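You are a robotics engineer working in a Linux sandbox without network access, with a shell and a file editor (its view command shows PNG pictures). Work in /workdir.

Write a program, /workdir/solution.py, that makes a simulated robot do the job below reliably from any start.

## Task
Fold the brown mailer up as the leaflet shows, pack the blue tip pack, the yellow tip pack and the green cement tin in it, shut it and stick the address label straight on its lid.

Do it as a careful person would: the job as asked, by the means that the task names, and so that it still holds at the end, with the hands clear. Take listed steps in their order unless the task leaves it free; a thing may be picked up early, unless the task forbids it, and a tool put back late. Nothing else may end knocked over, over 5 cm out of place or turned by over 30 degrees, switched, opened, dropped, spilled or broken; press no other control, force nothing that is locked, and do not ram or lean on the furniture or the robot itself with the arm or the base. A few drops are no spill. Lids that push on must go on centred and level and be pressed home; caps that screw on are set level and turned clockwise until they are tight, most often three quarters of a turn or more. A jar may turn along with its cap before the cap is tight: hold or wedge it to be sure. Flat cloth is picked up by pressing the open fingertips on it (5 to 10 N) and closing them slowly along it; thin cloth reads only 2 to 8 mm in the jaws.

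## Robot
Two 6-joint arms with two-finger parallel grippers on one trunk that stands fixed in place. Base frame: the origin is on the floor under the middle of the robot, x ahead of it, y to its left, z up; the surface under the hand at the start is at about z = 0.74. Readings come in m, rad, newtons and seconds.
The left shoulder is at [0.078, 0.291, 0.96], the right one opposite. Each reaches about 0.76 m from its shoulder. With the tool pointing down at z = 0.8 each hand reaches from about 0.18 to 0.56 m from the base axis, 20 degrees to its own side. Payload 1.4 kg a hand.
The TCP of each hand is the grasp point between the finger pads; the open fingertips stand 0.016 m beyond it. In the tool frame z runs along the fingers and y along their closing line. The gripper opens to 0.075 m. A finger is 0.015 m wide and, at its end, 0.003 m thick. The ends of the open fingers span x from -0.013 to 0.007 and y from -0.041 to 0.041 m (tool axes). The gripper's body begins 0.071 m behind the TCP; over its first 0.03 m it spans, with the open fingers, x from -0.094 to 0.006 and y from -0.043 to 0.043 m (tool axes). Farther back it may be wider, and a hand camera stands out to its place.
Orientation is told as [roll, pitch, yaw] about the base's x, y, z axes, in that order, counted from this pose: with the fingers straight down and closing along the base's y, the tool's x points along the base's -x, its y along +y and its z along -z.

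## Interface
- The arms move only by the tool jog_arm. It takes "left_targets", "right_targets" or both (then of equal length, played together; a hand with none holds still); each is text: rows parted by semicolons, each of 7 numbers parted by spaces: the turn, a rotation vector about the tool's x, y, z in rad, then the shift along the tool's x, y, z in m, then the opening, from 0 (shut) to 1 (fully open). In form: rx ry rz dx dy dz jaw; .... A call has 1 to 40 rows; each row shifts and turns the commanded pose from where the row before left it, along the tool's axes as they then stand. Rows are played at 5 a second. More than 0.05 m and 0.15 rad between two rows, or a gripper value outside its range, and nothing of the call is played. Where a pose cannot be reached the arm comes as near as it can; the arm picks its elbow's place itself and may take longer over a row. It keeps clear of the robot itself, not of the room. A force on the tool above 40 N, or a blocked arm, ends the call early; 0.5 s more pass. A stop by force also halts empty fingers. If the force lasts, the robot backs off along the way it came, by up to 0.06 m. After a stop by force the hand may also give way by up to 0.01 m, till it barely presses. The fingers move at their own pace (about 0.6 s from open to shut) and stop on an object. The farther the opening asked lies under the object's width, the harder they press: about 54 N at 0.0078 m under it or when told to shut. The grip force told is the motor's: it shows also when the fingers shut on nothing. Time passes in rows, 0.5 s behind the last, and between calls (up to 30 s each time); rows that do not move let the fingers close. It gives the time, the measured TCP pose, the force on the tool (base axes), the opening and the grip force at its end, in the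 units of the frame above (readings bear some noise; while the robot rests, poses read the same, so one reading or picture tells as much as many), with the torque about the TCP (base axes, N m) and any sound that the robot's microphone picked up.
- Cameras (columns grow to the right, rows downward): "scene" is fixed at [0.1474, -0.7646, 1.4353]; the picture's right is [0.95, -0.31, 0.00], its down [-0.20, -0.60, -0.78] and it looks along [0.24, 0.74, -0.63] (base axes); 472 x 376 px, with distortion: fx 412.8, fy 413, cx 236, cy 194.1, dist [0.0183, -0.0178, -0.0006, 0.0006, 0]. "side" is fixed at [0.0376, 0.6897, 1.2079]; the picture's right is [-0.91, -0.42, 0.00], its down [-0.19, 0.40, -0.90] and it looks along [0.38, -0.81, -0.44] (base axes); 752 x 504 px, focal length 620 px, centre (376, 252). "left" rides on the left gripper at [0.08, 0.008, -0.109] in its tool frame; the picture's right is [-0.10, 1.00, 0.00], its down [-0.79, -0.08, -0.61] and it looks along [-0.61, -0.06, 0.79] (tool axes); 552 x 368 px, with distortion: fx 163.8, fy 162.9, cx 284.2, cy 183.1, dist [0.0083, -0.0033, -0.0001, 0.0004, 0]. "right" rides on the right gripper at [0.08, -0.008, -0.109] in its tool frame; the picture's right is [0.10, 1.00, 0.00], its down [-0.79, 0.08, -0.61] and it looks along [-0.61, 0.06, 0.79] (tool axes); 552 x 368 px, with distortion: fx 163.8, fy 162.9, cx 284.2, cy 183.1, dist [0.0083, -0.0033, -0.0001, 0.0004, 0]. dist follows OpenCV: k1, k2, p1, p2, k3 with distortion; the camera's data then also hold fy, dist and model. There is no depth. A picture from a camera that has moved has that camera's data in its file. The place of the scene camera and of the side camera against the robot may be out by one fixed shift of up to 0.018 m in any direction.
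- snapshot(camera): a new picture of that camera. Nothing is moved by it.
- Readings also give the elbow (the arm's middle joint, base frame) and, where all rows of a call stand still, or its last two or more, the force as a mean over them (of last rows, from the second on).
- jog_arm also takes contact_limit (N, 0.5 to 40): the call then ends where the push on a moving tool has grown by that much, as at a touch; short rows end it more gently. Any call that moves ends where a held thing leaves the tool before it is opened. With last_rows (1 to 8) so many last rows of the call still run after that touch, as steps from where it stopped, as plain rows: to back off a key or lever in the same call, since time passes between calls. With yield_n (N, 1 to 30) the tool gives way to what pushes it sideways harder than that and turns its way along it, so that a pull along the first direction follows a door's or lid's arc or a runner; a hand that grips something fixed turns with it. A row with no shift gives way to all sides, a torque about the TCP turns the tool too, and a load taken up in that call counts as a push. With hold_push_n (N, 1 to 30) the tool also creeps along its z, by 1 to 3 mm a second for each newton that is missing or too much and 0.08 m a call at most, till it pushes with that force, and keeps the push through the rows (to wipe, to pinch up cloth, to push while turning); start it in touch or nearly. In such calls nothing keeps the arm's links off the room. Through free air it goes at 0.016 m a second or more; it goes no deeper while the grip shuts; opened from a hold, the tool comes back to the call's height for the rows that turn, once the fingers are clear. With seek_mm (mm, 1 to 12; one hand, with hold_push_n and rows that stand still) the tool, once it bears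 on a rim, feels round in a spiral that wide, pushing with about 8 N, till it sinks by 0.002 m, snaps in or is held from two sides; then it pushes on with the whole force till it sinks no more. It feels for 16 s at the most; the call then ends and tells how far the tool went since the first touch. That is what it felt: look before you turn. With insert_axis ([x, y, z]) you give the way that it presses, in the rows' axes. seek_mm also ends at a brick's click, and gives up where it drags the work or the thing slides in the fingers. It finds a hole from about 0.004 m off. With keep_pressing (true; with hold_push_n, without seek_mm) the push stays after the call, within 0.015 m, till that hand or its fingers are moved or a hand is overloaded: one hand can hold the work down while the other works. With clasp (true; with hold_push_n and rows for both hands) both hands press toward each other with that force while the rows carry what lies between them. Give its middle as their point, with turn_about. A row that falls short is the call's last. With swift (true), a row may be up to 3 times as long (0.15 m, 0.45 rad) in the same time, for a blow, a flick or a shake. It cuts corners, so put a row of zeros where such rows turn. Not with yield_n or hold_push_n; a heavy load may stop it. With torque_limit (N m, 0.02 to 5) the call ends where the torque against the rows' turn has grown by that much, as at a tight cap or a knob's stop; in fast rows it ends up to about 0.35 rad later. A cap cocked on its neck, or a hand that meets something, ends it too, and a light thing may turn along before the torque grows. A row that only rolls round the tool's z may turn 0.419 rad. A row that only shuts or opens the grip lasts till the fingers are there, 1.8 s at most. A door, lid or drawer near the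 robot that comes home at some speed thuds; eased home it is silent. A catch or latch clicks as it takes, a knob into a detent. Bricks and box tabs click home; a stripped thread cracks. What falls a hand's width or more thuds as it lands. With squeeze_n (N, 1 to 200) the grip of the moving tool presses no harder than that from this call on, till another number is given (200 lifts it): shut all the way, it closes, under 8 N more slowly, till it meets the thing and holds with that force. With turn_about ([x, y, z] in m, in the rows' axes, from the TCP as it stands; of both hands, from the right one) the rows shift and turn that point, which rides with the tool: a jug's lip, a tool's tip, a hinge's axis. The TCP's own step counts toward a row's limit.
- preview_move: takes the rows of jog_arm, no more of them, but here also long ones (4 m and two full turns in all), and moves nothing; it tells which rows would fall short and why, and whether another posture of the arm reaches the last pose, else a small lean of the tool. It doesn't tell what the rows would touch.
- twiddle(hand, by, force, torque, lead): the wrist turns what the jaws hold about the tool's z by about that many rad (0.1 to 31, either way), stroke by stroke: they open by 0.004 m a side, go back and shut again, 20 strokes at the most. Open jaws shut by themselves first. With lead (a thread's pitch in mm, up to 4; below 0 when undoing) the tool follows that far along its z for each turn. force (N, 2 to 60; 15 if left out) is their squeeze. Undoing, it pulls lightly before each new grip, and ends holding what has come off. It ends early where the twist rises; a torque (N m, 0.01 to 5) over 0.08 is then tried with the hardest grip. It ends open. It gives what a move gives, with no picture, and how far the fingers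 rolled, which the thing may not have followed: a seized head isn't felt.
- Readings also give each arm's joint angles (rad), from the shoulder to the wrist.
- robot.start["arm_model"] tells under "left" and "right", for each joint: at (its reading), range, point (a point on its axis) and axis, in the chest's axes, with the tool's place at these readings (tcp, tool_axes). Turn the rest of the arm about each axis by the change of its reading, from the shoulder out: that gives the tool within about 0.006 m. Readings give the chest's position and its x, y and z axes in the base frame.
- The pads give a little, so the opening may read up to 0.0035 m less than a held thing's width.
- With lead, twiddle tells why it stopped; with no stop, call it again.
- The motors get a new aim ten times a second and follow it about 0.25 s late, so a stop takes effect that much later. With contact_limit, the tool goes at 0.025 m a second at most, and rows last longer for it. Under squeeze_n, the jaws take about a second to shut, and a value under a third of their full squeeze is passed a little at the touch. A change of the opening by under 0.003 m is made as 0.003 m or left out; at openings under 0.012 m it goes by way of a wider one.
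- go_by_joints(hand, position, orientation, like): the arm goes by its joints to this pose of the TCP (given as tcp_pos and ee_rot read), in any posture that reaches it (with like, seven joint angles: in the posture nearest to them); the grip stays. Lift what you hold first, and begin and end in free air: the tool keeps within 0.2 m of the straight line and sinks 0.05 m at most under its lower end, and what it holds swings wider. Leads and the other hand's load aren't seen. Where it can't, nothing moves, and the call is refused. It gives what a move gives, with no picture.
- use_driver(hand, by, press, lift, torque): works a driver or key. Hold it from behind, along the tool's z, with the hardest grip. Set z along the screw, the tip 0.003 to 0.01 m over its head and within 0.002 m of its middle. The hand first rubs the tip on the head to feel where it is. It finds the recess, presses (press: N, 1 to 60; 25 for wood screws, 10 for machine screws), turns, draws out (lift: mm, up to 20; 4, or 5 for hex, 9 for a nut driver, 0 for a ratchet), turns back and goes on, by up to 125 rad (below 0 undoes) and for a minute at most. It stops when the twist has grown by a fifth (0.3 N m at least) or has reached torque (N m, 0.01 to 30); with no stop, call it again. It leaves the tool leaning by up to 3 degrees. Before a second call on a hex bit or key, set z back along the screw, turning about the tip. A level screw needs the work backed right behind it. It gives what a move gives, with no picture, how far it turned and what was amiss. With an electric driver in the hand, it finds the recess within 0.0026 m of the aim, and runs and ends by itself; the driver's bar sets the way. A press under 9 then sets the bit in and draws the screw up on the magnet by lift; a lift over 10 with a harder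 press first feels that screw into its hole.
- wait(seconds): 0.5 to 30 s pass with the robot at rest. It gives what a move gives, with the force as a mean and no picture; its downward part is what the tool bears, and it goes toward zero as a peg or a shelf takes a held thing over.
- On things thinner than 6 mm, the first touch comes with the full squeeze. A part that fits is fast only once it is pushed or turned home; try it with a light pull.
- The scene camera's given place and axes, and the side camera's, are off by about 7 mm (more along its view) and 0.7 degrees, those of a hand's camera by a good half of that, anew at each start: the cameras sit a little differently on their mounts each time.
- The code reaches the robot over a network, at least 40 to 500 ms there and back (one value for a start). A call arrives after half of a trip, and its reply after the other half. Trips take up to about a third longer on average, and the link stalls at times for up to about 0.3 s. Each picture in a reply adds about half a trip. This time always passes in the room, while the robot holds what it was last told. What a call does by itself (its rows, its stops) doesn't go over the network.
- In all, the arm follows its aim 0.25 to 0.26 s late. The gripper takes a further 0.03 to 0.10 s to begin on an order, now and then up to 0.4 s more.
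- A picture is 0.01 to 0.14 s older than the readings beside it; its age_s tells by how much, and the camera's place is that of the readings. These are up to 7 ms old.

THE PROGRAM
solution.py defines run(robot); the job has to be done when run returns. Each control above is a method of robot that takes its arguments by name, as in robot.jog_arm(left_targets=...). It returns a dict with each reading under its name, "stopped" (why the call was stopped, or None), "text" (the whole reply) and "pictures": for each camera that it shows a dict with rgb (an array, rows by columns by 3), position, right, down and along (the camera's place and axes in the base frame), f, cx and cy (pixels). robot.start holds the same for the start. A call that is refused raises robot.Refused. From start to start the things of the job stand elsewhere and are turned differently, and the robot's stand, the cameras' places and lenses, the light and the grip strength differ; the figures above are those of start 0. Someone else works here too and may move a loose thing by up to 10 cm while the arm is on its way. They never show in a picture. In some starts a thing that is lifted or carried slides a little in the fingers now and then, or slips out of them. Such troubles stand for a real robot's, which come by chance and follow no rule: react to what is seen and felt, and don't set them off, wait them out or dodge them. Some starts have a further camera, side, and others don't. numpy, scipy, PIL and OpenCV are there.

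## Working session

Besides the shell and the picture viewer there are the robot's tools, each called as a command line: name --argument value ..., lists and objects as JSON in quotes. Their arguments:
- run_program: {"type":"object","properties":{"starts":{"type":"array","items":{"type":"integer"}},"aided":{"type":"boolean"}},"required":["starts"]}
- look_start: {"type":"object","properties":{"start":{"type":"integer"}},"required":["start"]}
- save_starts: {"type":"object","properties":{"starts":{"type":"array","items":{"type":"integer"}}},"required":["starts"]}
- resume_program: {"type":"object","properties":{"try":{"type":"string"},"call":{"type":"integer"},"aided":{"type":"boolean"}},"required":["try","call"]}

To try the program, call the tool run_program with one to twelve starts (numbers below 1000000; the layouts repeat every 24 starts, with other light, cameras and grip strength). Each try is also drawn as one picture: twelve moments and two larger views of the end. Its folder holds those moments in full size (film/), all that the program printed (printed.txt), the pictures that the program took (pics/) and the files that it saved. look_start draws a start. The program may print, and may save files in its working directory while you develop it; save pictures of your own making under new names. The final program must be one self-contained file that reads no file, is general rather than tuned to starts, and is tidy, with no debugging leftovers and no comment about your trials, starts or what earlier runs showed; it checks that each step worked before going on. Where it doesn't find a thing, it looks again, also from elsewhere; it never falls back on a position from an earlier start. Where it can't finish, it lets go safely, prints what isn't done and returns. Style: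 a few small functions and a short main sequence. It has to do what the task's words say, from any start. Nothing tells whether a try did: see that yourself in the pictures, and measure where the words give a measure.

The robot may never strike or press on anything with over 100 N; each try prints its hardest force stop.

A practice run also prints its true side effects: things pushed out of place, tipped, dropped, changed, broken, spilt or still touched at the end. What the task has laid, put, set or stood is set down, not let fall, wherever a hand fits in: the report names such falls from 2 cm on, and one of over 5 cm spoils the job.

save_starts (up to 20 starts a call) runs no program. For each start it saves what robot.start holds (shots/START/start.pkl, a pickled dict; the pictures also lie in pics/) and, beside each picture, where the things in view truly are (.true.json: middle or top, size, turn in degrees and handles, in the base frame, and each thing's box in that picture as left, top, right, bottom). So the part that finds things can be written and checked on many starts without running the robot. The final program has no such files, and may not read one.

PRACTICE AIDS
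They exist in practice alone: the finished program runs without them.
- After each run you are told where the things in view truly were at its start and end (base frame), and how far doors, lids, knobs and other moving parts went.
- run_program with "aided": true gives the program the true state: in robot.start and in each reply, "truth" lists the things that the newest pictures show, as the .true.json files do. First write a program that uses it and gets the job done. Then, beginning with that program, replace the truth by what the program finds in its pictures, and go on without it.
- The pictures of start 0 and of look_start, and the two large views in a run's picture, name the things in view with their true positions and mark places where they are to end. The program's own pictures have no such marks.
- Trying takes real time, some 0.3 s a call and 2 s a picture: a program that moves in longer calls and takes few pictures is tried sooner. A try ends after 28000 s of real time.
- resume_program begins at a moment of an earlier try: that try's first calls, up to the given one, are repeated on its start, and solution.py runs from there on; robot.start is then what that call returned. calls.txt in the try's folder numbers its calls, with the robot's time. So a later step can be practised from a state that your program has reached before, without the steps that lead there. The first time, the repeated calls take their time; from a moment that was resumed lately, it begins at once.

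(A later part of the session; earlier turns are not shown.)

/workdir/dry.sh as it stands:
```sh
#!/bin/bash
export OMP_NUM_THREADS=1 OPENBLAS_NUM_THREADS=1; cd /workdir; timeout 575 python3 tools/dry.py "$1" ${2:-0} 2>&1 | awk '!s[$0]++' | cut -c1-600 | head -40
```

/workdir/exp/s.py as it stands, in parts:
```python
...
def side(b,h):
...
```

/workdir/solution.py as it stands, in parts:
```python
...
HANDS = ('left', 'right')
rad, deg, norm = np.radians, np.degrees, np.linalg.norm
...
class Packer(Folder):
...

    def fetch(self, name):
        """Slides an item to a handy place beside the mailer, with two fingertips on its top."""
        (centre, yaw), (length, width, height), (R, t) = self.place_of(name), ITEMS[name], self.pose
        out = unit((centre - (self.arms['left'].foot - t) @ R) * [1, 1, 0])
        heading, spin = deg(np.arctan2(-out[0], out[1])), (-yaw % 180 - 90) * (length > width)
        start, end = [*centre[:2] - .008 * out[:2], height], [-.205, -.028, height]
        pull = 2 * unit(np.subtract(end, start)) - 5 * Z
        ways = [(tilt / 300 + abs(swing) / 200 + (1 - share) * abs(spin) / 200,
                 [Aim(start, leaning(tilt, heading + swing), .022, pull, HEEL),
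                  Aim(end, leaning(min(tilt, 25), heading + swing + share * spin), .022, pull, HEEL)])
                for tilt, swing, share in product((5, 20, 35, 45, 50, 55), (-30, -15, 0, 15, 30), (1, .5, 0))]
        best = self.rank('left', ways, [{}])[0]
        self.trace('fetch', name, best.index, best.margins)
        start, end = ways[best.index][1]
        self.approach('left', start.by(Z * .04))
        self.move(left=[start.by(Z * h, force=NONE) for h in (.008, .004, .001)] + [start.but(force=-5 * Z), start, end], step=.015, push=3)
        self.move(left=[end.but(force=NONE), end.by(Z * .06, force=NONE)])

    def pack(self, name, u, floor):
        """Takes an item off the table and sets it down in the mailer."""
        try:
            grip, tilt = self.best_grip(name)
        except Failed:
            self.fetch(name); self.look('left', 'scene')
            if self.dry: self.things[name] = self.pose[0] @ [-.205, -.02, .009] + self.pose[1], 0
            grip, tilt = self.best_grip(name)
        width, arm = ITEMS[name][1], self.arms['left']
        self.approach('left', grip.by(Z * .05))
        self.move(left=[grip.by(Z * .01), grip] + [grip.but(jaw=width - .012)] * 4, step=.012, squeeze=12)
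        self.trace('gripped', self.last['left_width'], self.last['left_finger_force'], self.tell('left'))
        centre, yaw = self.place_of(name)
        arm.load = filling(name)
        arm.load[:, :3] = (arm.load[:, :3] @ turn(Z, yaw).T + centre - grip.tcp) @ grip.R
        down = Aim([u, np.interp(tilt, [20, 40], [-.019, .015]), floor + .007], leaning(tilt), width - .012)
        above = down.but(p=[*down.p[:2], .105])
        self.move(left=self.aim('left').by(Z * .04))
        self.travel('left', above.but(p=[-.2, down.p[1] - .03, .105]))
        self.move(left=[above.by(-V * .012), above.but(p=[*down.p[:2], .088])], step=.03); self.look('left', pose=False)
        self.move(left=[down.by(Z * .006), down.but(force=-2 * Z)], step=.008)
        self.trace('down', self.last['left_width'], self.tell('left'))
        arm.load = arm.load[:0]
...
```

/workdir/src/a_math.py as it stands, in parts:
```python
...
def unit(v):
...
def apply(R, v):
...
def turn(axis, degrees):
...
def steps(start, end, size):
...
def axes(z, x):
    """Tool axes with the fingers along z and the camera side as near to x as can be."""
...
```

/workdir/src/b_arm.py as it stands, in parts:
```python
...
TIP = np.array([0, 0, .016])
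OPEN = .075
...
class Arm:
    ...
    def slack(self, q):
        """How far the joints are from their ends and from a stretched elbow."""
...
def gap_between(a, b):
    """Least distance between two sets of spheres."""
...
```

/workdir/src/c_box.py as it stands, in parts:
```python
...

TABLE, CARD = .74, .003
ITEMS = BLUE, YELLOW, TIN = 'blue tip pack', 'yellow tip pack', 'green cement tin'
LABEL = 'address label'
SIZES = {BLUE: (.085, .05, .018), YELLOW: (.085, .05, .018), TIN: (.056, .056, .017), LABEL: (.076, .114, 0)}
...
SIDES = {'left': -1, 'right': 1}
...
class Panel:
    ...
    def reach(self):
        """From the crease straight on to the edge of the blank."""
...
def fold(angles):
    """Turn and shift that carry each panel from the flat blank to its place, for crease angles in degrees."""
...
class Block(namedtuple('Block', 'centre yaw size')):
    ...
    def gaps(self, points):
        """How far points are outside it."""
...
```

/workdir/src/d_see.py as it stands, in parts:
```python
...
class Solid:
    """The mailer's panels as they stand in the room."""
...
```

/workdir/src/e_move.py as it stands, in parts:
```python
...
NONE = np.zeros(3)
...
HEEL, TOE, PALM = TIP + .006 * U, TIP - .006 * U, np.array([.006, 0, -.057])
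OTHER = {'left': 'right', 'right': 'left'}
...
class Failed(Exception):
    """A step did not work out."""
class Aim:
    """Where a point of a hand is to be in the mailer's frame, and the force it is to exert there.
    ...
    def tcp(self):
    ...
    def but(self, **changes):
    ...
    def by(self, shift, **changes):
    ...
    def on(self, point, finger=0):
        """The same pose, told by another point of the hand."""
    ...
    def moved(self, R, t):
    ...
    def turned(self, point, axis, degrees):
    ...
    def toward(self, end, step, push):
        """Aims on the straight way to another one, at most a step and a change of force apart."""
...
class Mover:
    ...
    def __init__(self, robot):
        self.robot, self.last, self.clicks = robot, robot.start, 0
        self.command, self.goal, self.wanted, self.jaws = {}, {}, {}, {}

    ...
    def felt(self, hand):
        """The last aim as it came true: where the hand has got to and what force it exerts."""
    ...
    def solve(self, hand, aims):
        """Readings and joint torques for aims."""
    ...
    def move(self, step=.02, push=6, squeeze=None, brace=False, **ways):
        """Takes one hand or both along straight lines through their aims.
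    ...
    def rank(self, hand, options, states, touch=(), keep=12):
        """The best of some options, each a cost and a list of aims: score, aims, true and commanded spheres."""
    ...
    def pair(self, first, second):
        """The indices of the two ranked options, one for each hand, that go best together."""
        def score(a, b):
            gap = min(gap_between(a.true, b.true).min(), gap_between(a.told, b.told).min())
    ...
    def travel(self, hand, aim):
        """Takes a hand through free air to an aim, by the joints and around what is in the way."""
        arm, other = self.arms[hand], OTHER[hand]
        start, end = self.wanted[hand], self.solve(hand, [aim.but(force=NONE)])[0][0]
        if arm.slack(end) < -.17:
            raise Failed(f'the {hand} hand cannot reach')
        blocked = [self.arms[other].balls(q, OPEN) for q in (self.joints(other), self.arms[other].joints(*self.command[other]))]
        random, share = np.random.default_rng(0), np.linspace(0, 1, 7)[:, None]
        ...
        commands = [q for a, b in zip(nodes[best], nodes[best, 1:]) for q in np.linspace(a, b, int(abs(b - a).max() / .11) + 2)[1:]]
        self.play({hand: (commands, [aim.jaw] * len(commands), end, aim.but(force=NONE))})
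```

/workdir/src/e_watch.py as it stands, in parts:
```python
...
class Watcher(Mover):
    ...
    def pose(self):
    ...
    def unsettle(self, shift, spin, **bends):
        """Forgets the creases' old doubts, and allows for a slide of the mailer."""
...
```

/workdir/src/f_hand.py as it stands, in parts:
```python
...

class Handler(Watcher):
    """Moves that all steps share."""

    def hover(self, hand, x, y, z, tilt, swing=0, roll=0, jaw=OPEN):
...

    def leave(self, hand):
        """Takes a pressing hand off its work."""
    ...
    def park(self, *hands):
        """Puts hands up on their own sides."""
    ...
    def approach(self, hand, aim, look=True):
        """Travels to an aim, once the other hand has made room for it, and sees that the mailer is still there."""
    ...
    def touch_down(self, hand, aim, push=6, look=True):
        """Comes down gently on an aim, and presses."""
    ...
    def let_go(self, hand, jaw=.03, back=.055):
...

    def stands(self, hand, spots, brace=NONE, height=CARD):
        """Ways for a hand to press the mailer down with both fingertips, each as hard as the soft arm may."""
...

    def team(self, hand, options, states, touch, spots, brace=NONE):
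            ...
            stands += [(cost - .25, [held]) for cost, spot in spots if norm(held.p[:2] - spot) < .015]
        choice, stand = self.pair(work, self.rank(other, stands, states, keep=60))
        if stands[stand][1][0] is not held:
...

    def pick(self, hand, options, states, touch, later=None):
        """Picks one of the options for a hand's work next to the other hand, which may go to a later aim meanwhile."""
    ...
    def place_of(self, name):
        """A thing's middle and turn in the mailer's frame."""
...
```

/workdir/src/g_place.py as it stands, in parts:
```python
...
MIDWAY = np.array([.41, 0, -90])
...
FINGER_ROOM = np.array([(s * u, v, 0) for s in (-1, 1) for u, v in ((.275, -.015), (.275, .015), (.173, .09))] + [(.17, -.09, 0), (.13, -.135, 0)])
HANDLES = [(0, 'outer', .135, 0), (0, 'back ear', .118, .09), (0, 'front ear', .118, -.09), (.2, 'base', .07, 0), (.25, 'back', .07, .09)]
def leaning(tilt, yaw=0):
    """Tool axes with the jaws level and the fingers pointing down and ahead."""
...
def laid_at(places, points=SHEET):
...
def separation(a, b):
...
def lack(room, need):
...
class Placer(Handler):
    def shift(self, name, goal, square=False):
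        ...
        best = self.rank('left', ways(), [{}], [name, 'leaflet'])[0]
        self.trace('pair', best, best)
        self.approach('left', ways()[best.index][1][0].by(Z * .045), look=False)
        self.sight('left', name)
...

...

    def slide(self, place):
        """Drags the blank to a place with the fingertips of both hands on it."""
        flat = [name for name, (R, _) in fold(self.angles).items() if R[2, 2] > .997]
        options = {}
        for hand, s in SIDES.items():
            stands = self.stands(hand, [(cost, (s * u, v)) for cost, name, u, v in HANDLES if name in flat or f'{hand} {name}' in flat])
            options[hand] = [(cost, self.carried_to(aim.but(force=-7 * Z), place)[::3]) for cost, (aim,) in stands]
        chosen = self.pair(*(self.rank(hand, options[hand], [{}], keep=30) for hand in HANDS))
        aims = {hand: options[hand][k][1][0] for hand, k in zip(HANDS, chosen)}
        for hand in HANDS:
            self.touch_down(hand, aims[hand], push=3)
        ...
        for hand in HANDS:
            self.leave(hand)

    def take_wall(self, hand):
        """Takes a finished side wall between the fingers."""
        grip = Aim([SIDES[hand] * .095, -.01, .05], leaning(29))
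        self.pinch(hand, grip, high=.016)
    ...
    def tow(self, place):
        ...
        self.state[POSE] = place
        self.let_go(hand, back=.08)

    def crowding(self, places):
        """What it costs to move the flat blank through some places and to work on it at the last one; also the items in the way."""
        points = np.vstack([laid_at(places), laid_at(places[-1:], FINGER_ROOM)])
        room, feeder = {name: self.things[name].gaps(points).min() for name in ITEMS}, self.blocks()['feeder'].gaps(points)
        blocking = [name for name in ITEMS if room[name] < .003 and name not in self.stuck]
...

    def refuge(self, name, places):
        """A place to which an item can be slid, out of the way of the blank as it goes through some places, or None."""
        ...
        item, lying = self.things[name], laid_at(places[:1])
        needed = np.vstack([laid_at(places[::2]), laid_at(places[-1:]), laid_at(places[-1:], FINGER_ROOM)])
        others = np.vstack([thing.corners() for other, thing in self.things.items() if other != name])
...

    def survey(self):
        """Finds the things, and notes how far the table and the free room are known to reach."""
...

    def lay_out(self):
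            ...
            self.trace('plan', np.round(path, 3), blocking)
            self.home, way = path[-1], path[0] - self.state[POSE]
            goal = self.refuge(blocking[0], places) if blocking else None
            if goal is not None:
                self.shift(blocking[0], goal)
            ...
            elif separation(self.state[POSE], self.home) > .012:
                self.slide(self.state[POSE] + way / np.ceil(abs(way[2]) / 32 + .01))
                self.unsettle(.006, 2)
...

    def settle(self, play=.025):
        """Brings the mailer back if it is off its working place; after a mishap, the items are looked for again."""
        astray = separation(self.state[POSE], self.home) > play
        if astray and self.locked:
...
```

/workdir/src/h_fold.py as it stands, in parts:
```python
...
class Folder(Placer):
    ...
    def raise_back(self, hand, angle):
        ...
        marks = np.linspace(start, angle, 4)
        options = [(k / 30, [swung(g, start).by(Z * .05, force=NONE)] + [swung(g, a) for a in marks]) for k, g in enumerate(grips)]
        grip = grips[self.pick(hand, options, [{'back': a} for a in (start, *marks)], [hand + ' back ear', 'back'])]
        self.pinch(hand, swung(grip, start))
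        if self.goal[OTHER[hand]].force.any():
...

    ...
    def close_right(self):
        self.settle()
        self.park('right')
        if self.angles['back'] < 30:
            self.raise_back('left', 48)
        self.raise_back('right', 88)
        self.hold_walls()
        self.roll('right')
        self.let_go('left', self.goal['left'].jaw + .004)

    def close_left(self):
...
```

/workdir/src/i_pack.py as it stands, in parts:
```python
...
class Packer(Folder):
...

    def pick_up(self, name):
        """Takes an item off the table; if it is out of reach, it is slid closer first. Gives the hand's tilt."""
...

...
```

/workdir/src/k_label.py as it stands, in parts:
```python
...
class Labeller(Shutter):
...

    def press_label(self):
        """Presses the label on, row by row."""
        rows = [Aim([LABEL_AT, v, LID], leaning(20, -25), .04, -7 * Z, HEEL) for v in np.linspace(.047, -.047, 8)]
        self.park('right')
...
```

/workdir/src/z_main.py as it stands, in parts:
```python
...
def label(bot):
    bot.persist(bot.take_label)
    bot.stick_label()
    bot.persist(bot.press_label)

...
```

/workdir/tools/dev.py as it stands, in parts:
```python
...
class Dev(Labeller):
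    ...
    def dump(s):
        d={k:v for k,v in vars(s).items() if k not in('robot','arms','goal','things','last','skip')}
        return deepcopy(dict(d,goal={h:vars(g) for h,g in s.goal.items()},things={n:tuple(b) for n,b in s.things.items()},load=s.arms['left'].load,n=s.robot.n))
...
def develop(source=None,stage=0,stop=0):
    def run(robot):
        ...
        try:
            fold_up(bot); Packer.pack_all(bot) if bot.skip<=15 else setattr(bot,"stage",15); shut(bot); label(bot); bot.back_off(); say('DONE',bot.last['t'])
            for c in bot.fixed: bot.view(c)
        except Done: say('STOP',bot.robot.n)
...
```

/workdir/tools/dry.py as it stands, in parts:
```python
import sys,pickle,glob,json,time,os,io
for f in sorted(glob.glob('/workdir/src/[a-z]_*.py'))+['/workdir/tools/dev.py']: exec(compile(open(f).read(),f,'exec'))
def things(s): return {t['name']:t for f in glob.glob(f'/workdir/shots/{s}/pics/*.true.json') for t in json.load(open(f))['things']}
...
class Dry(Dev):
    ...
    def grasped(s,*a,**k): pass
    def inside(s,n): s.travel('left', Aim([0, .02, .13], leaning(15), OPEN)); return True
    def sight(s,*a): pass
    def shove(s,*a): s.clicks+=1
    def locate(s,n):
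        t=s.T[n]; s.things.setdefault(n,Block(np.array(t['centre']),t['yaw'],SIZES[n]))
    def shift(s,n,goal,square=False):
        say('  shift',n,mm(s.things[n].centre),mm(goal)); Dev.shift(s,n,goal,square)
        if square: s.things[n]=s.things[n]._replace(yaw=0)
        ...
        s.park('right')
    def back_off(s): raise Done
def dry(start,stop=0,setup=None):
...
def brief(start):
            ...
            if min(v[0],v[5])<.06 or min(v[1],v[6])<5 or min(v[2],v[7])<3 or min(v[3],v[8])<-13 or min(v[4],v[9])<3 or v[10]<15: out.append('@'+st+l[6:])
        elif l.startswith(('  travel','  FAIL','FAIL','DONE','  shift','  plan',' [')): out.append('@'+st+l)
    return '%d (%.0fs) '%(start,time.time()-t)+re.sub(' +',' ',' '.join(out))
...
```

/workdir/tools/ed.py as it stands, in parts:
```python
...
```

```bash
cd /workdir && PYTHONPATH=tools python3 - <<'E'
from ed import *
between('src/e_move.py','        def score(a, b):','        self.trace(\'pair\'','''        def score(a, b, gap=1.):
            return min(a.grade, b.grade, 1.1 * (gap - .015) / .025) + .1 * (a.grade + b.grade) - a.cost - b.cost
        best = -np.inf, None, None
        for a, b in sorted(product(first, second), key=lambda both: -score(*both))[:8000]:
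            if score(a, b) <= best[0]:
                break
            gap = gap_between(a.told, b.told).min()
            if score(a, b, gap) > best[0]:
                best = max(best, (score(a, b, min(gap, gap_between(a.true, b.true).min())), a, b), key=lambda found: found[0])
        a, b = best[1:]
''')
sub('src/e_move.py','''        """Takes a hand through free air to an aim, by the joints and around what is in the way."""
        arm, other = self.arms[hand], OTHER[hand]
        start, end = self.wanted[hand], self.solve(hand, [aim.but(force=NONE)])[0][0]
        if arm.slack(end) < -.17:
            raise Failed(f'the {hand} hand cannot reach')
''','''        """Takes a hand through free air to an aim, by the joints and around what is in the way. It leans if it cannot reach."""
        arm, other, (R, t) = self.arms[hand], OTHER[hand], self.pose
        across = np.cross(aim.p + (t - arm.foot) @ R, Z)
        aims = [aim.turned(aim.p, across, lean).but(force=NONE) for lean in range(0, 25, 3)]
        ends = self.solve(hand, aims)[0]
        choice = np.minimum(arm.slack(ends), -.02).argmax()
        start, end, aim = self.wanted[hand], ends[choice], aims[choice]
        if arm.slack(end) < -.15:
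            raise Failed(f'the {hand} hand cannot reach')
''')
sub('src/e_move.py',"len(commands), end, aim.but(force=NONE))})","len(commands), end, aim)})")
sub('src/e_move.py',"self.command, self.goal, self.wanted, self.jaws = {}, {}, {}, {}","self.command, self.goal, self.wanted, self.loads = {}, {}, {}, {}")
sub('src/f_hand.py',"self.rank(other, stands, states, keep=60))","self.rank(other, stands, states, keep=400))")
sub('src/h_fold.py',"""        options = [(k / 30, [swung(g, start).by(Z * .05, force=NONE)] + [swung(g, a) for a in marks]) for k, g in enumerate(grips)]
        grip = grips[self.pick(hand, options, [{'back': a} for a in (start, *marks)], [hand + ' back ear', 'back'])]
""","""        options = [(k / 50, [swung(g, a) for a in marks]) for k, g in enumerate(grips)]
        grip = grips[self.pick(hand, options, [{'back': a} for a in marks], [hand + ' back ear', 'back'])]
""")
sub('src/h_fold.py',"self.raise_back('left', 48)","self.raise_back('left', np.interp(self.state[POSE][1], [-.1, 0], [36, 46]))")
between('src/f_hand.py','    def back_off(','    def stands(','''    def carries(self, hand):
        """Whether a hand still has the thing that it took."""
        if hand in self.loads and not self.loads[hand].low < self.width(hand) < self.loads[hand].high:
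            self.unload(hand)
        return hand in self.loads

    def unload(self, hand):
        del self.loads[hand]
        self.arms[hand].load = np.zeros((0, 4))

    def back_off(self):
        """Frees the hands from whatever they touch but do not carry, and parks them."""
        for hand in sorted(HANDS, key=self.holding):
            with suppress(Failed):
                if self.carries(hand):
                    self.move(**{hand: self.felt(hand).by(Z * .04, force=NONE)})
                elif self.felt(hand).tcp[2] < .21:
                    self.let_go(hand, np.clip(self.width(hand) + .01, .025, OPEN))
        for hand in sorted(HANDS, key=lambda hand: -self.felt(hand).tcp[2]):
            with suppress(Failed):
                self.park(hand)

    def put_back(self):
        """Sets what the hands still carry down where they took it."""
        for hand in filter(self.carries, HANDS):
            grip = self.loads[hand].grip.moved(self.pose[0].T, -self.pose[0].T @ self.pose[1])
            with suppress(Failed):
                self.approach(hand, grip.by(Z * .05), look=False)
                self.move(**{hand: grip}, step=.008)
                self.unload(hand)
        self.back_off()

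''')
sub('src/f_hand.py',"\n\nclass Handler","Load = namedtuple('Load', 'grip low high')\n\n\nclass Handler")
sub('src/z_main.py',"    bot.back_off()\n","    bot.put_back()\n")
# placing
between('src/g_place.py','    def refuge(','    def survey(','''    def refuge(self, name, needed, toward):
        """A place near another one to which an item can be slid, clear of some points; None if there is none."""
        def cost(goal):
            way = [item.moved(*p[:2], item.yaw) for p in np.linspace(item.centre, goal, 6)[1:]]
            corners = way[-1].corners()
            return (norm((goal - toward)[:2]) + lack(way[-1].gaps(needed).min(), .015) + .3 * lack(way[-1].gaps(others).min(), .025)
                    + lack(min(block.gaps(np.vstack([lying, others])).min() for block in way) + .01, .012)
                    + 50 * (max(self.edge - corners[:, 0].min(), 0) + max(corners[:, 1].max() - self.brink, 0) + max(goal[0] - self.depth, 0)))
        item, solid = self.things[name], Solid(self.pose, self.angles)
        lying = (apply(solid.turns[RIM_PANEL], RIM_POINT) + solid.shifts[RIM_PANEL])[::3]
        others = np.vstack([thing.corners() for other, thing in self.things.items() if other != name])
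        goal = min((toward + [dx, dy, 0] for dx, dy in product(np.arange(-.15, .151, .015), repeat=2)), key=cost)
        return goal if cost(goal) < .7 else None

''')
sub('src/g_place.py',"            goal = self.refuge(blocking[0], places) if blocking else None\n","""            needed = np.vstack([laid_at(places[::-2]), laid_at([self.home], FINGER_ROOM)])
            goal = self.refuge(blocking[0], needed, self.things[blocking[0]].centre) if blocking else None
""")
between('src/g_place.py','    def slide(','        chosen =','''    def slide(self, place):
        """Drags the mailer to a place with the fingertips of both hands on its lid if it is shut, else on its flat parts."""
        flat, options = [name for name, (R, _) in fold(self.angles).items() if R[2, 2] > .997], {}
        for hand, s in SIDES.items():
            if 'lid' in self.locked:
                stands = self.stands(hand, [(0, (s * .072, v)) for v in (-.025, 0, .025)], height=LID)
            else:
                stands = self.stands(hand, [(cost, (s * u, v)) for cost, name, u, v in HANDLES if name in flat or f'{hand} {name}' in flat])
            options[hand] = [(cost, self.carried_to(aim.but(force=-7 * Z), place)[::3]) for cost, (aim,) in stands]
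''')
sub('src/g_place.py',"self.rank(hand, options[hand], [{}], keep=30)","self.rank(hand, options[hand], [{}], ['lid'], keep=60)")
sub('src/g_place.py',"""            self.leave(hand)

    def take_wall""","""            self.leave(hand)
        self.unsettle(.006, 2)
        self.look(*HANDS, 'scene')

    def take_wall""")
sub('src/g_place.py',"""        self.let_go(hand, back=.08)
""","""        self.let_go(hand, back=.08)
        self.unsettle(.006, 2)
        self.look(hand, 'scene')

    def toward_home(self):
        """The next place on the way home, at most a moderate turn away."""
        way = self.home - self.state[POSE]
        return self.state[POSE] + way / np.ceil(abs(way[2]) / 32 + .01)
""")
between('src/g_place.py',"            self.home, way = path","            needed =","            self.home = path[-1]\n")
between('src/g_place.py',"                self.slide(self.state[POSE] + way","            else:\n                return","                self.slide(self.toward(path[0]))\n")
sub('src/g_place.py',"toward_home(self):","toward(self, place):")
sub('src/g_place.py',"on the way home, at","on the way to another, at")
sub('src/g_place.py',"way = self.home - self.state[POSE]","way = place - self.state[POSE]")
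between('src/g_place.py',"        astray = separation",None,'''        if self.locked:
            for _ in range(4):
                if separation(self.state[POSE], self.home) > play:
                    (self.slide if 'lid' in self.locked else self.tow)(self.toward(self.home))
        elif self.attempt or separation(self.state[POSE], self.home) > play:
            for name in ITEMS:
                self.locate(name)
            if separation(self.state[POSE], self.home) > play or self.crowding([self.state[POSE]])[1]:
                self.lay_out()
''')
sub('src/c_box.py',"TABLE, CARD = .74, .003","TABLE, CARD, LID = .74, .003, .076")
# packing
between('src/i_pack.py','    def pick_up(','    def inside(','''    def fetch(self, name):
        """Slides an item to where the hand can grip it, beside the mailer."""
        beside = laid_at([self.state[POSE]], np.array([(-.13, v, 0) for v in np.linspace(-.08, .08, 9)]))
        goal = self.refuge(name, beside, np.array([.43, self.state[POSE][1] + .2, TABLE]))
        if goal is None:
            raise Failed(f'there is no room to fetch the {name}')
        self.shift(name, goal, True)

    def pick_up(self, name):
        """Takes an item off the table; if it is out of reach, it is slid closer first."""
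        self.locate(name)
        if self.best_grip(name) is None:
            self.fetch(name)
        choice = self.best_grip(name)
        if choice is None:
            raise Failed(f'there is no room to grip the {name}')
        self.approach('left', list(self.grips(name))[choice][0].by(Z * .05), look=False)
        yaw = self.things[name].yaw
        self.sight('left', name)
        self.things[name] = self.things[name]._replace(yaw=yaw + (self.things[name].yaw - yaw + 90) % 180 - 90)
        (grip, self.tilt), width = list(self.grips(name))[choice], SIZES[name][1]
        self.move(left=[grip.by(Z * .04), grip.by(Z * .01), grip] + [grip.but(jaw=width - .012)] * 4, step=.012, squeeze=12)
        self.grasped('left', width - .005, width + .003)
        (centre, yaw), load = self.place_of(name), filling(name)
        load[:, :3] = (load[:, :3] @ turn(Z, yaw).T + centre - grip.tcp) @ grip.R
        self.arms['left'].load, self.loads['left'] = load, Load(self.goal['left'], width - .005, width + .003)
        del self.things[name]
        self.move(left=self.aim('left').by(Z * .04))

    def pack(self, name, u, floor):
        """Takes an item off the table and sets it down in the mailer."""
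        if not self.carries('left'):
            if self.attempt and self.inside(name):
                return
            self.settle()
            self.pick_up(name)
        width = SIZES[name][1]
        down = Aim([u, np.interp(self.tilt, [20, 40], [-.019, .015]), floor + .007], leaning(self.tilt), width - .012)
        above = down.but(p=[*down.p[:2], .105])
        self.approach('left', above.but(p=[-.2, down.p[1] - .03, .105]))
        self.grasped('left', width - .005, width + .003)
        self.move(left=[above.by(-V * .012), above.but(p=[*down.p[:2], .088])], step=.03)
        self.look('left')
        self.move(left=[down.by(Z * .006), down.but(force=-2 * Z)], step=.008)
        self.trace('down', 'left')
        self.unload('left')
        free = down.but(jaw=width + .007)
        self.move(left=[down, free, free, above.but(jaw=free.jaw)], step=.015)
        if not self.inside(name):
            raise Failed(f'the {name} is not in the mailer')

''')
between('src/i_pack.py',"        self.park('right')\n        order",None,'''        self.park('right')
        R = self.pose[0]
        self.home = self.state[POSE] - [*R[:2, 0] * self.state[POSE][1] / R[1, 0], 0]
        left = list(ITEMS)
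        for u, floor in (.034, CARD), (-.034, CARD), (0, .021):
            left.sort(key=lambda name: (self.best_grip(name) is None, self.things[name].centre[0]))
            self.persist(partial(self.pack, left.pop(0), u, floor), tries=5)
''')
sub('src/i_pack.py',"            self.trace('pair', best, best)\n","")
# label
between('src/k_label.py','BITE,','    def press_label','''BITE, LIP, LABEL_AT = .012, .03, .02
LAYING = {1: MIDWAY, -1: np.array([.44, -.02, -42])}


def slanting(yaw, pitch, flip):
    """Tool axes with one finger above the other, pointing ahead and down; flip tells the camera's side."""
    return turn(Z, yaw) @ turn(U, -pitch) @ axes(V, U * flip)


def laid(flip, pitch, slope):
    """The pinch when the label's far edge is in its place on the lid and its body slopes up from there."""
    def rise(a):
        return Z * np.sin(rad(a)) - V * np.cos(rad(a))
    length = SIZES[LABEL][1]
    far = [LABEL_AT, length / 2 - .001 - slope / 8000, LID + .0005]
    return Aim(far + (length - LIP) * rise(slope) + (LIP - BITE) * rise(pitch), slanting(0, pitch, flip))


class Labeller(Shutter):
    def lifting(self, flip, pitch, lift):
        """The lower finger under the label's free end, which it has lifted by an angle."""
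        centre, yaw = self.place_of(LABEL)
        R, way = slanting(yaw, pitch, flip), turn(Z, yaw) @ V
        edge = centre - way * (SIZES[LABEL][1] / 2 - LIP + LIP * np.cos(rad(lift))) + Z * LIP * np.sin(rad(lift))
        return Aim(edge, R, np.interp(pitch, [25, 60], [.028, .05]), point=TIP - BITE * Z, finger=-np.sign(R[:, 1] @ (Z + way)))

    def below(self, flip, pitch, back=0.):
        aim = self.lifting(flip, pitch, 0)
        return aim.by(-Z * np.interp(pitch, [25, 80], [.008, .003]) - back * np.cos(rad(pitch)) ** .5 * unit(aim.R[:, 2] * [1, 1, 0]))

    def best_lift(self, flips):
        """The side for the camera and the pitch with which the hand gets at the label best."""
        ways = list(product(flips, range(25, 85, 5)))
        options = [(pitch / 100 + (flip < 0) * .15, [self.below(flip, pitch, .025), self.below(flip, pitch),
                                                     self.lifting(flip, pitch, pitch).but(jaw=0)]) for flip, pitch in ways]
        best = self.rank('right', options, [{}], [LABEL, 'feeder'])[0]
        self.trace('pair', best, best)
        return ways[best.index]

    def present_lid(self):
        """Turns the mailer so that the hand can lay the label on it the way it has to take it."""
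        self.park(*HANDS)
        self.locate(LABEL)
        self.flip = self.best_lift(LAYING)[0]
        self.home = LAYING[self.flip]
        self.settle(.015)

    def take_label(self):
        """Lifts the label's free end with the lower finger, pinches it and peels the label off."""
        self.park(*HANDS)
        self.locate(LABEL)
        way = flip, pitch = self.best_lift([self.flip])
        self.approach('right', self.below(*way, .025).by(Z * .04), look=False)
        self.sight('right', LABEL)
        self.move(right=[self.below(*way, .025), self.below(*way)], step=.01)
        self.move(right=[self.lifting(*way, a) for a in steps(0, .6 * pitch, 8)], step=.004)
        held = self.lifting(*way, .7 * pitch).but(jaw=0)
        self.move(right=[held] * 4, squeeze=20)
        self.grasped('right', .00015, .003)
        self.loads['right'] = Load(self.goal['right'], .00015, .003)
        self.move(right=held.by(unit(held.R[:, 2] * [1, 1, 0]) * .024 + Z * .09), step=.008)
        self.grasped('right', .00015, .003)

    def stick_label(self):
        """Lays the label on the lid, pins it there with the other hand and draws the fingers off it."""
        if not self.carries('right'):
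            self.take_label()
        self.look('left', *self.fixed)
        pitches, pins = (22, 26, 30, 35, 40, 45), self.stands('left', [(0, (LABEL_AT, v)) for v in (.03, .042)], height=LID)
        ways = [partial(laid, self.flip, pitch) for pitch in pitches]
        options = [(pitch / 100, [at(0), at(0).by(-V * .04), at(40)]) for pitch, at in zip(pitches, ways)]
        choice, pin = self.pair(self.rank('right', options, [{}], ['lid', 'front', 'tuck']), self.rank('left', pins, [{}], ['lid'], keep=100))
        at = ways[choice]
        self.approach('right', at(40).by(Z * .03))
        self.move(right=[at(a) for a in steps(40, -1, 5)], step=.005)
        self.unload('right')
        self.touch_down('left', pins[pin][1][0].but(force=-14 * Z), look=False)
        free = at(-1).on(TIP, -np.sign(at(0).R[2, 1])).but(jaw=.012)
        self.move(right=[free, free, free.by(-V * .045)], step=.004)
        self.move(right=free.by(-V * .045 + Z * .05))
        self.leave('left')

''')
sub('src/k_label.py',"rows = [Aim([LABEL_AT, v, LID], leaning(20, -25), .04, -7 * Z, HEEL)","rows = [Aim([LABEL_AT, v, LID], leaning(25, -25 if self.flip > 0 else -45), .04, -7 * Z, HEEL)")
sub('src/z_main.py',"    bot.persist(bot.take_label)\n    bot.stick_label()\n","    bot.persist(bot.present_lid)\n    bot.persist(bot.stick_label)\n")
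sub('tools/dry.py',"    def sight(s,*a): pass\n","    def sight(s,*a): pass\n    def carries(s,h): return h in s.loads\n")
sub('tools/dry.py',"'  shift','  plan',' [')): out.append('@'+st+l)","'  shift')): out.append('@'+st+l)")
sub('tools/dry.py',"say('  shift',n,mm(s.things[n].centre),mm(goal))","say('  shift',short(n),mm(s.things[n].centre[:2]),mm(goal[:2]))")
sub('tools/dev.py',"d={k:v for k,v in vars(s).items() if k not in('robot','arms','goal','things','last','skip')}","d={k:v for k,v in vars(s).items() if k not in('robot','arms','goal','things','last','skip','loads')}")
E
./dry.sh 'range(12)'
```

```text
0 (39s) @3 plan 0.390,-0.102,-72 0.390,-0.000,-90 ytp @3 shift yellow tip pack [379 224 749] [259 224 749] @3 6 6 0.55 [45 14 1000 0] 0.55 [45 14 1000 0] [99] @3 plan 0.390,-0.102,-72 0.390,-0.000,-90 @3 plan 0.390,-0.111,-72 0.390,-0.010,-90 @3 plan 0.390,-0.010,-90 @3 plan 0.390,-0.010,-90 @8 0 83 0.35 [29 202 46 71] 0.98 [25 203 13 135] [13] @13 3 3 0.17 [29 2 81 -8] 0.17 [29 2 81 -8] [99] @13 shift blue tip pack [248 186 749] [370 195 740] @13 6 6 0.58 [45 13 29 0] 0.58 [45 13 29 0] [99] @20DONE
1 (34s) @3 plan 0.390,-0.070,-90 btp @3 shift blue tip pack [465 61 749] [510 196 749] @3 plan 0.390,-0.070,-90 @3 plan 0.390,-0.070,-90 @7 8 766 0.32 [30 182 47 47] 0.98 [24 256 62 119] [-2] @13 4 4 0.03 [27 -27 116 178] 0.03 [27 -27 116 178] [99] @13 shift yellow tip pack [243 206 749] [370 135 740] @19 FAILED 313 the right hand cannot reach
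2 (34s) @3 plan 0.390,-0.080,-90 @3 plan 0.390,-0.080,-90 @7 8 784 0.21 [30 182 47 63] 0.98 [24 255 62 25] [-3] @11 7 0 0.72 [-8 99 -7 121] 0.46 [239 123 112 217] [215] @11 5 0 0.51 [37 77 5 100] 0.75 [-8 99 -7 149] [67] @20DONE
3 (24s) @3 plan 0.410,-0.100,-90 @3 plan 0.410,-0.090,-90 @7 10 282 0.44 [29 181 21 26] 1.09 [25 173 18 165] [-2] @11 7 0 0.48 [-8 119 -7 80] 0.46 [239 123 112 213] [201] @11 5 0 0.55 [37 97 5 137] 0.76 [-8 119 -7 96] [67] @13 FAILED 246 the left hand cannot reach
4 (30s) @3 plan 0.400,0.010,-90 @3 plan 0.400,0.010,-90 @7 7 349 0.19 [29 212 46 51] 0.91 [24 269 59 111] [14] @8 2 81 0.64 [30 192 47 101] 0.38 [25 202 18 72] [7] @20DONE
5 (38s) @3 plan 0.376,-0.044,-112 0.390,-0.050,-90 ytp @3 shift yellow tip pack [422 225 749] [272 240 749] @3 plan 0.376,-0.044,-112 0.390,-0.050,-90 @3 plan 0.365,-0.046,-122 0.390,-0.050,-90 @3 plan 0.390,-0.050,-90 @3 plan 0.390,-0.050,-90 @7 8 731 0.49 [30 182 47 66] 0.98 [24 257 62 118] [-4] @14 9 9 0.52 [27 -7 64 165] 0.52 [27 -7 64 165] [99] @14 shift blue tip pack [289 188 749] [370 155 740] @19 FAILED 326 the right hand cannot reach
6 (23s) @3 plan 0.430,-0.030,-90 @3 plan 0.430,-0.030,-90 @11 7 0 0.63 [-8 139 -7 92] 0.46 [239 123 126 211] [272] @11 5 0 0.54 [36 117 5 108] 0.63 [-8 139 -7 92] [68] @14 shift yellow tip pack [643 233 749] [410 175 740] @15 shift green cement tin [710 117 748] [410 175 740] @20DONE
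7 (24s) @3 plan 0.450,-0.010,-90 @3 plan 0.450,-0.010,-90 @7 10 355 0.68 [29 221 21 45] 0.98 [24 218 12 175] [13] @11 7 0 0.61 [-8 159 -7 88] 0.46 [239 123 137 253] [298] @11 5 0 0.42 [36 137 5 140] 0.61 [-8 159 -7 116] [68] @15 shift blue tip pack [739 276 749] [430 195 740] @19 0 0 0.05 [59 189 231 21] 0.05 [59 189 231 21] [99] @20DONE
8 (22s) @3 plan 0.420,-0.070,-95 @3 plan 0.420,-0.070,-95 @7 12 676 0.93 [27 179 -4 63] 0.96 [24 280 62 20] [-5] @11 7 0 0.49 [-8 138 -7 113] 0.46 [239 123 116 195] [237] @11 5 0 0.63 [37 100 5 99] 0.69 [-8 138 -7 113] [68] @13 FAILED 242 the left hand cannot reach
9 (24s) @3 plan 0.454,-0.154,-86 0.460,-0.110,-90 @3 plan 0.460,-0.120,-90 @3 plan 0.460,-0.120,-90 @7 12 384 0.29 [27 215 -4 48] 0.87 [23 317 54 48] [6] @11 9 0 0.28 [-35 153 -21 113] 0.46 [239 123 119 289] [202] @11 5 0 0.54 [36 147 5 119] 0.56 [-35 153 -14 115] [67] @13 FAILED 248 the left hand cannot reach
10 (26s) @3 plan 0.390,-0.030,-90 @3 plan 0.390,-0.030,-90 @7 8 407 0.62 [30 182 47 99] 0.51 [26 244 58 45] [5] @8 4 547 1.11 [29 161 21 -2] 0.38 [25 191 13 114] [13] @20DONE
11 (23s) @3 plan 0.420,-0.030,-90 @3 plan 0.420,-0.030,-90 @11 7 0 0.62 [-8 129 -7 127] 0.46 [239 123 126 242] [270] @11 5 0 0.58 [36 107 5 143] 0.62 [-8 129 -7 131] [68] @20DONE  File "<stdin>", line 110
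    ""","""        self.let_go(hand, back=.08)
        ^^^^^^^^^^^^^^^^^^^^^^^^^^^^^^^^^^^^^^
SyntaxError: invalid syntax. Perhaps you forgot a comma?
```

```bash
cd /workdir && ./dry.sh 'range(12,24)'
```

```text
12 (15s) @3 plan 0.430,-0.100,-90 @3 plan 0.430,-0.100,-90 @7 10 413 0.19 [29 201 21 108] 0.80 [26 227 51 87] [3] @11 7 0 0.24 [-8 139 -8 156] 0.46 [239 123 112 257] [206] @11 5 0 0.63 [37 117 5 98] 0.79 [-8 139 -8 156] [67] @13 FAILED 242 the left hand cannot reach
13 (22s) @3 plan 0.362,-0.029,-74 0.390,-0.010,-90 @3 plan 0.390,-0.010,-90 @3 plan 0.390,-0.010,-90 @8 0 83 0.36 [29 202 46 71] 0.98 [25 203 13 71] [13] @15 shift yellow tip pack [682 186 749] [370 195 740] @20DONE
14 (25s) @3 plan 0.361,0.031,-78 0.390,0.030,-90 @3 plan 0.390,0.030,-90 @3 plan 0.390,0.030,-90 @7 7 547 0.44 [29 202 46 77] 0.91 [24 259 59 35] [14] @8 2 86 0.62 [30 182 47 -4] 0.38 [25 193 19 113] [9] @15 shift green cement tin [760 339 748] [370 235 740] @20DONE
15 (16s) @3 plan 0.390,-0.000,-80 @3 plan 0.390,-0.000,-80 @8 2 192 0.60 [27 197 35 90] 1.21 [24 217 20 56] [6] @8 2 87 0.63 [30 190 47 72] 0.98 [25 194 18 44] [5] @11 1 0 0.02 [44 98 3 76] 0.46 [239 123 131 154] [281] @11 FAILED 186 the left hand cannot reach
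16 (27s) @3 plan 0.390,0.090,-90 ytp @3 shift yellow tip pack [534 247 749] [534 292 749] @3 plan 0.390,0.090,-90 @3 plan 0.390,0.090,-90 @8 2 196 0.11 [27 182 35 107] 0.98 [24 256 26 52] [14] @8 2 86 0.04 [30 182 47 73] 0.37 [26 196 22 45] [10] @11 4 0 0.41 [89 151 4 118] 0.93 [33 64 -12 162] [12] @14 shift yellow tip pack [534 292 749] [370 295 740] @20DONE
17 (22s) @3 plan 0.430,-0.000,-90 @3 plan 0.430,-0.000,-90 @11 7 0 0.55 [-8 139 -7 144] 0.46 [239 123 142 211] [302] @11 5 0 0.49 [36 117 5 134] 0.55 [-8 139 -7 144] [69] @15 shift yellow tip pack [746 346 749] [410 205 740] @20DONE
18 (22s) @3 plan 0.440,0.030,-90 @9 6 330 0.65 [40 101 36 -1] 0.98 [25 201 13 127] [74] @20DONE
19 (25s) @3 plan 0.390,-0.030,-90 @3 plan 0.390,-0.030,-90 @7 8 686 0.62 [30 182 47 24] 0.97 [24 258 63 118] [-5] @15 7 7 0.40 [30 305 30 2] 0.40 [30 305 30 2] [99] @15 shift yellow tip pack [639 159 749] [370 175 740] @20DONE
20 (27s) @3 plan 0.390,-0.010,-90 @3 plan 0.390,-0.010,-90 @7 7 228 0.18 [29 202 46 48] 0.98 [25 203 31 82] [3] @8 0 83 0.36 [29 202 46 24] 0.98 [25 203 13 80] [13] @13 5 5 0.25 [32 -32 127 102] 0.25 [32 -32 127 102] [99] @13 shift blue tip pack [292 292 749] [370 195 740] @20DONE
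21 (29s) @3 plan 0.390,-0.040,-90 @3 plan 0.390,-0.040,-90 @7 8 706 0.55 [30 182 47 63] 0.98 [24 258 63 118] [-4] @19 FAILED 310 the right hand cannot reach
22 (32s) @3 plan 0.390,-0.050,-90 ytp @3 shift yellow tip pack [461 235 749] [491 250 749] @3 plan 0.390,-0.050,-90 @3 plan 0.390,-0.050,-90 @7 8 731 0.49 [30 182 47 20] 0.98 [24 257 62 28] [-4] @13 9 9 0.14 [27 -3 120 120] 0.14 [27 -3 120 120] [99] @13 shift blue tip pack [281 234 749] [370 155 740] @20DONE
23 (25s) @3 plan 0.430,-0.050,-90 @3 plan 0.430,-0.050,-90 @7 10 379 0.63 [29 201 21 52] 1.16 [23 244 54 99] [5] @11 7 0 0.61 [-8 139 -7 115] 0.46 [239 123 118 227] [253] @11 5 0 0.57 [36 117 5 103] 0.69 [-8 139 -7 130] [68] @19 FAILED 314 the right hand cannot reach
```

```bash
cd /workdir && grep -l "def put_back" -r /tmp/bash_jobs.* 2>/dev/null | head; ls /tmp/bash_jobs.$UID/$(ls -t /tmp/bash_jobs.$UID | sed -n 3p)
```

```text
e4c7be9c75dd
```

```bash
ls -laR /tmp/bash_jobs.$UID/ | tail -12; grep -l "put_back" -r /tmp 2>/dev/null | head -3
```

```text
drwx------ 3 agent agent 4096 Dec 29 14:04 .
drwxrwxrwt 4 root  root  4096 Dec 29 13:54 ..
drwx------ 2 agent agent 4096 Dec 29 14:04 7ba4495712d2

/tmp/bash_jobs.1000/7ba4495712d2:
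total 16
drwx------ 2 agent agent 4096 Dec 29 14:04 .
drwx------ 3 agent agent 4096 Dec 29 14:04 ..
-rw-r--r-- 1 agent agent    6 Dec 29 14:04 pid
-rw-r--r-- 1 agent agent    0 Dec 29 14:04 stderr
-rw-r--r-- 1 agent agent    0 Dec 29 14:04 stdout
-rw-r--r-- 1 agent agent  313 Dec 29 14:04 waiter
```

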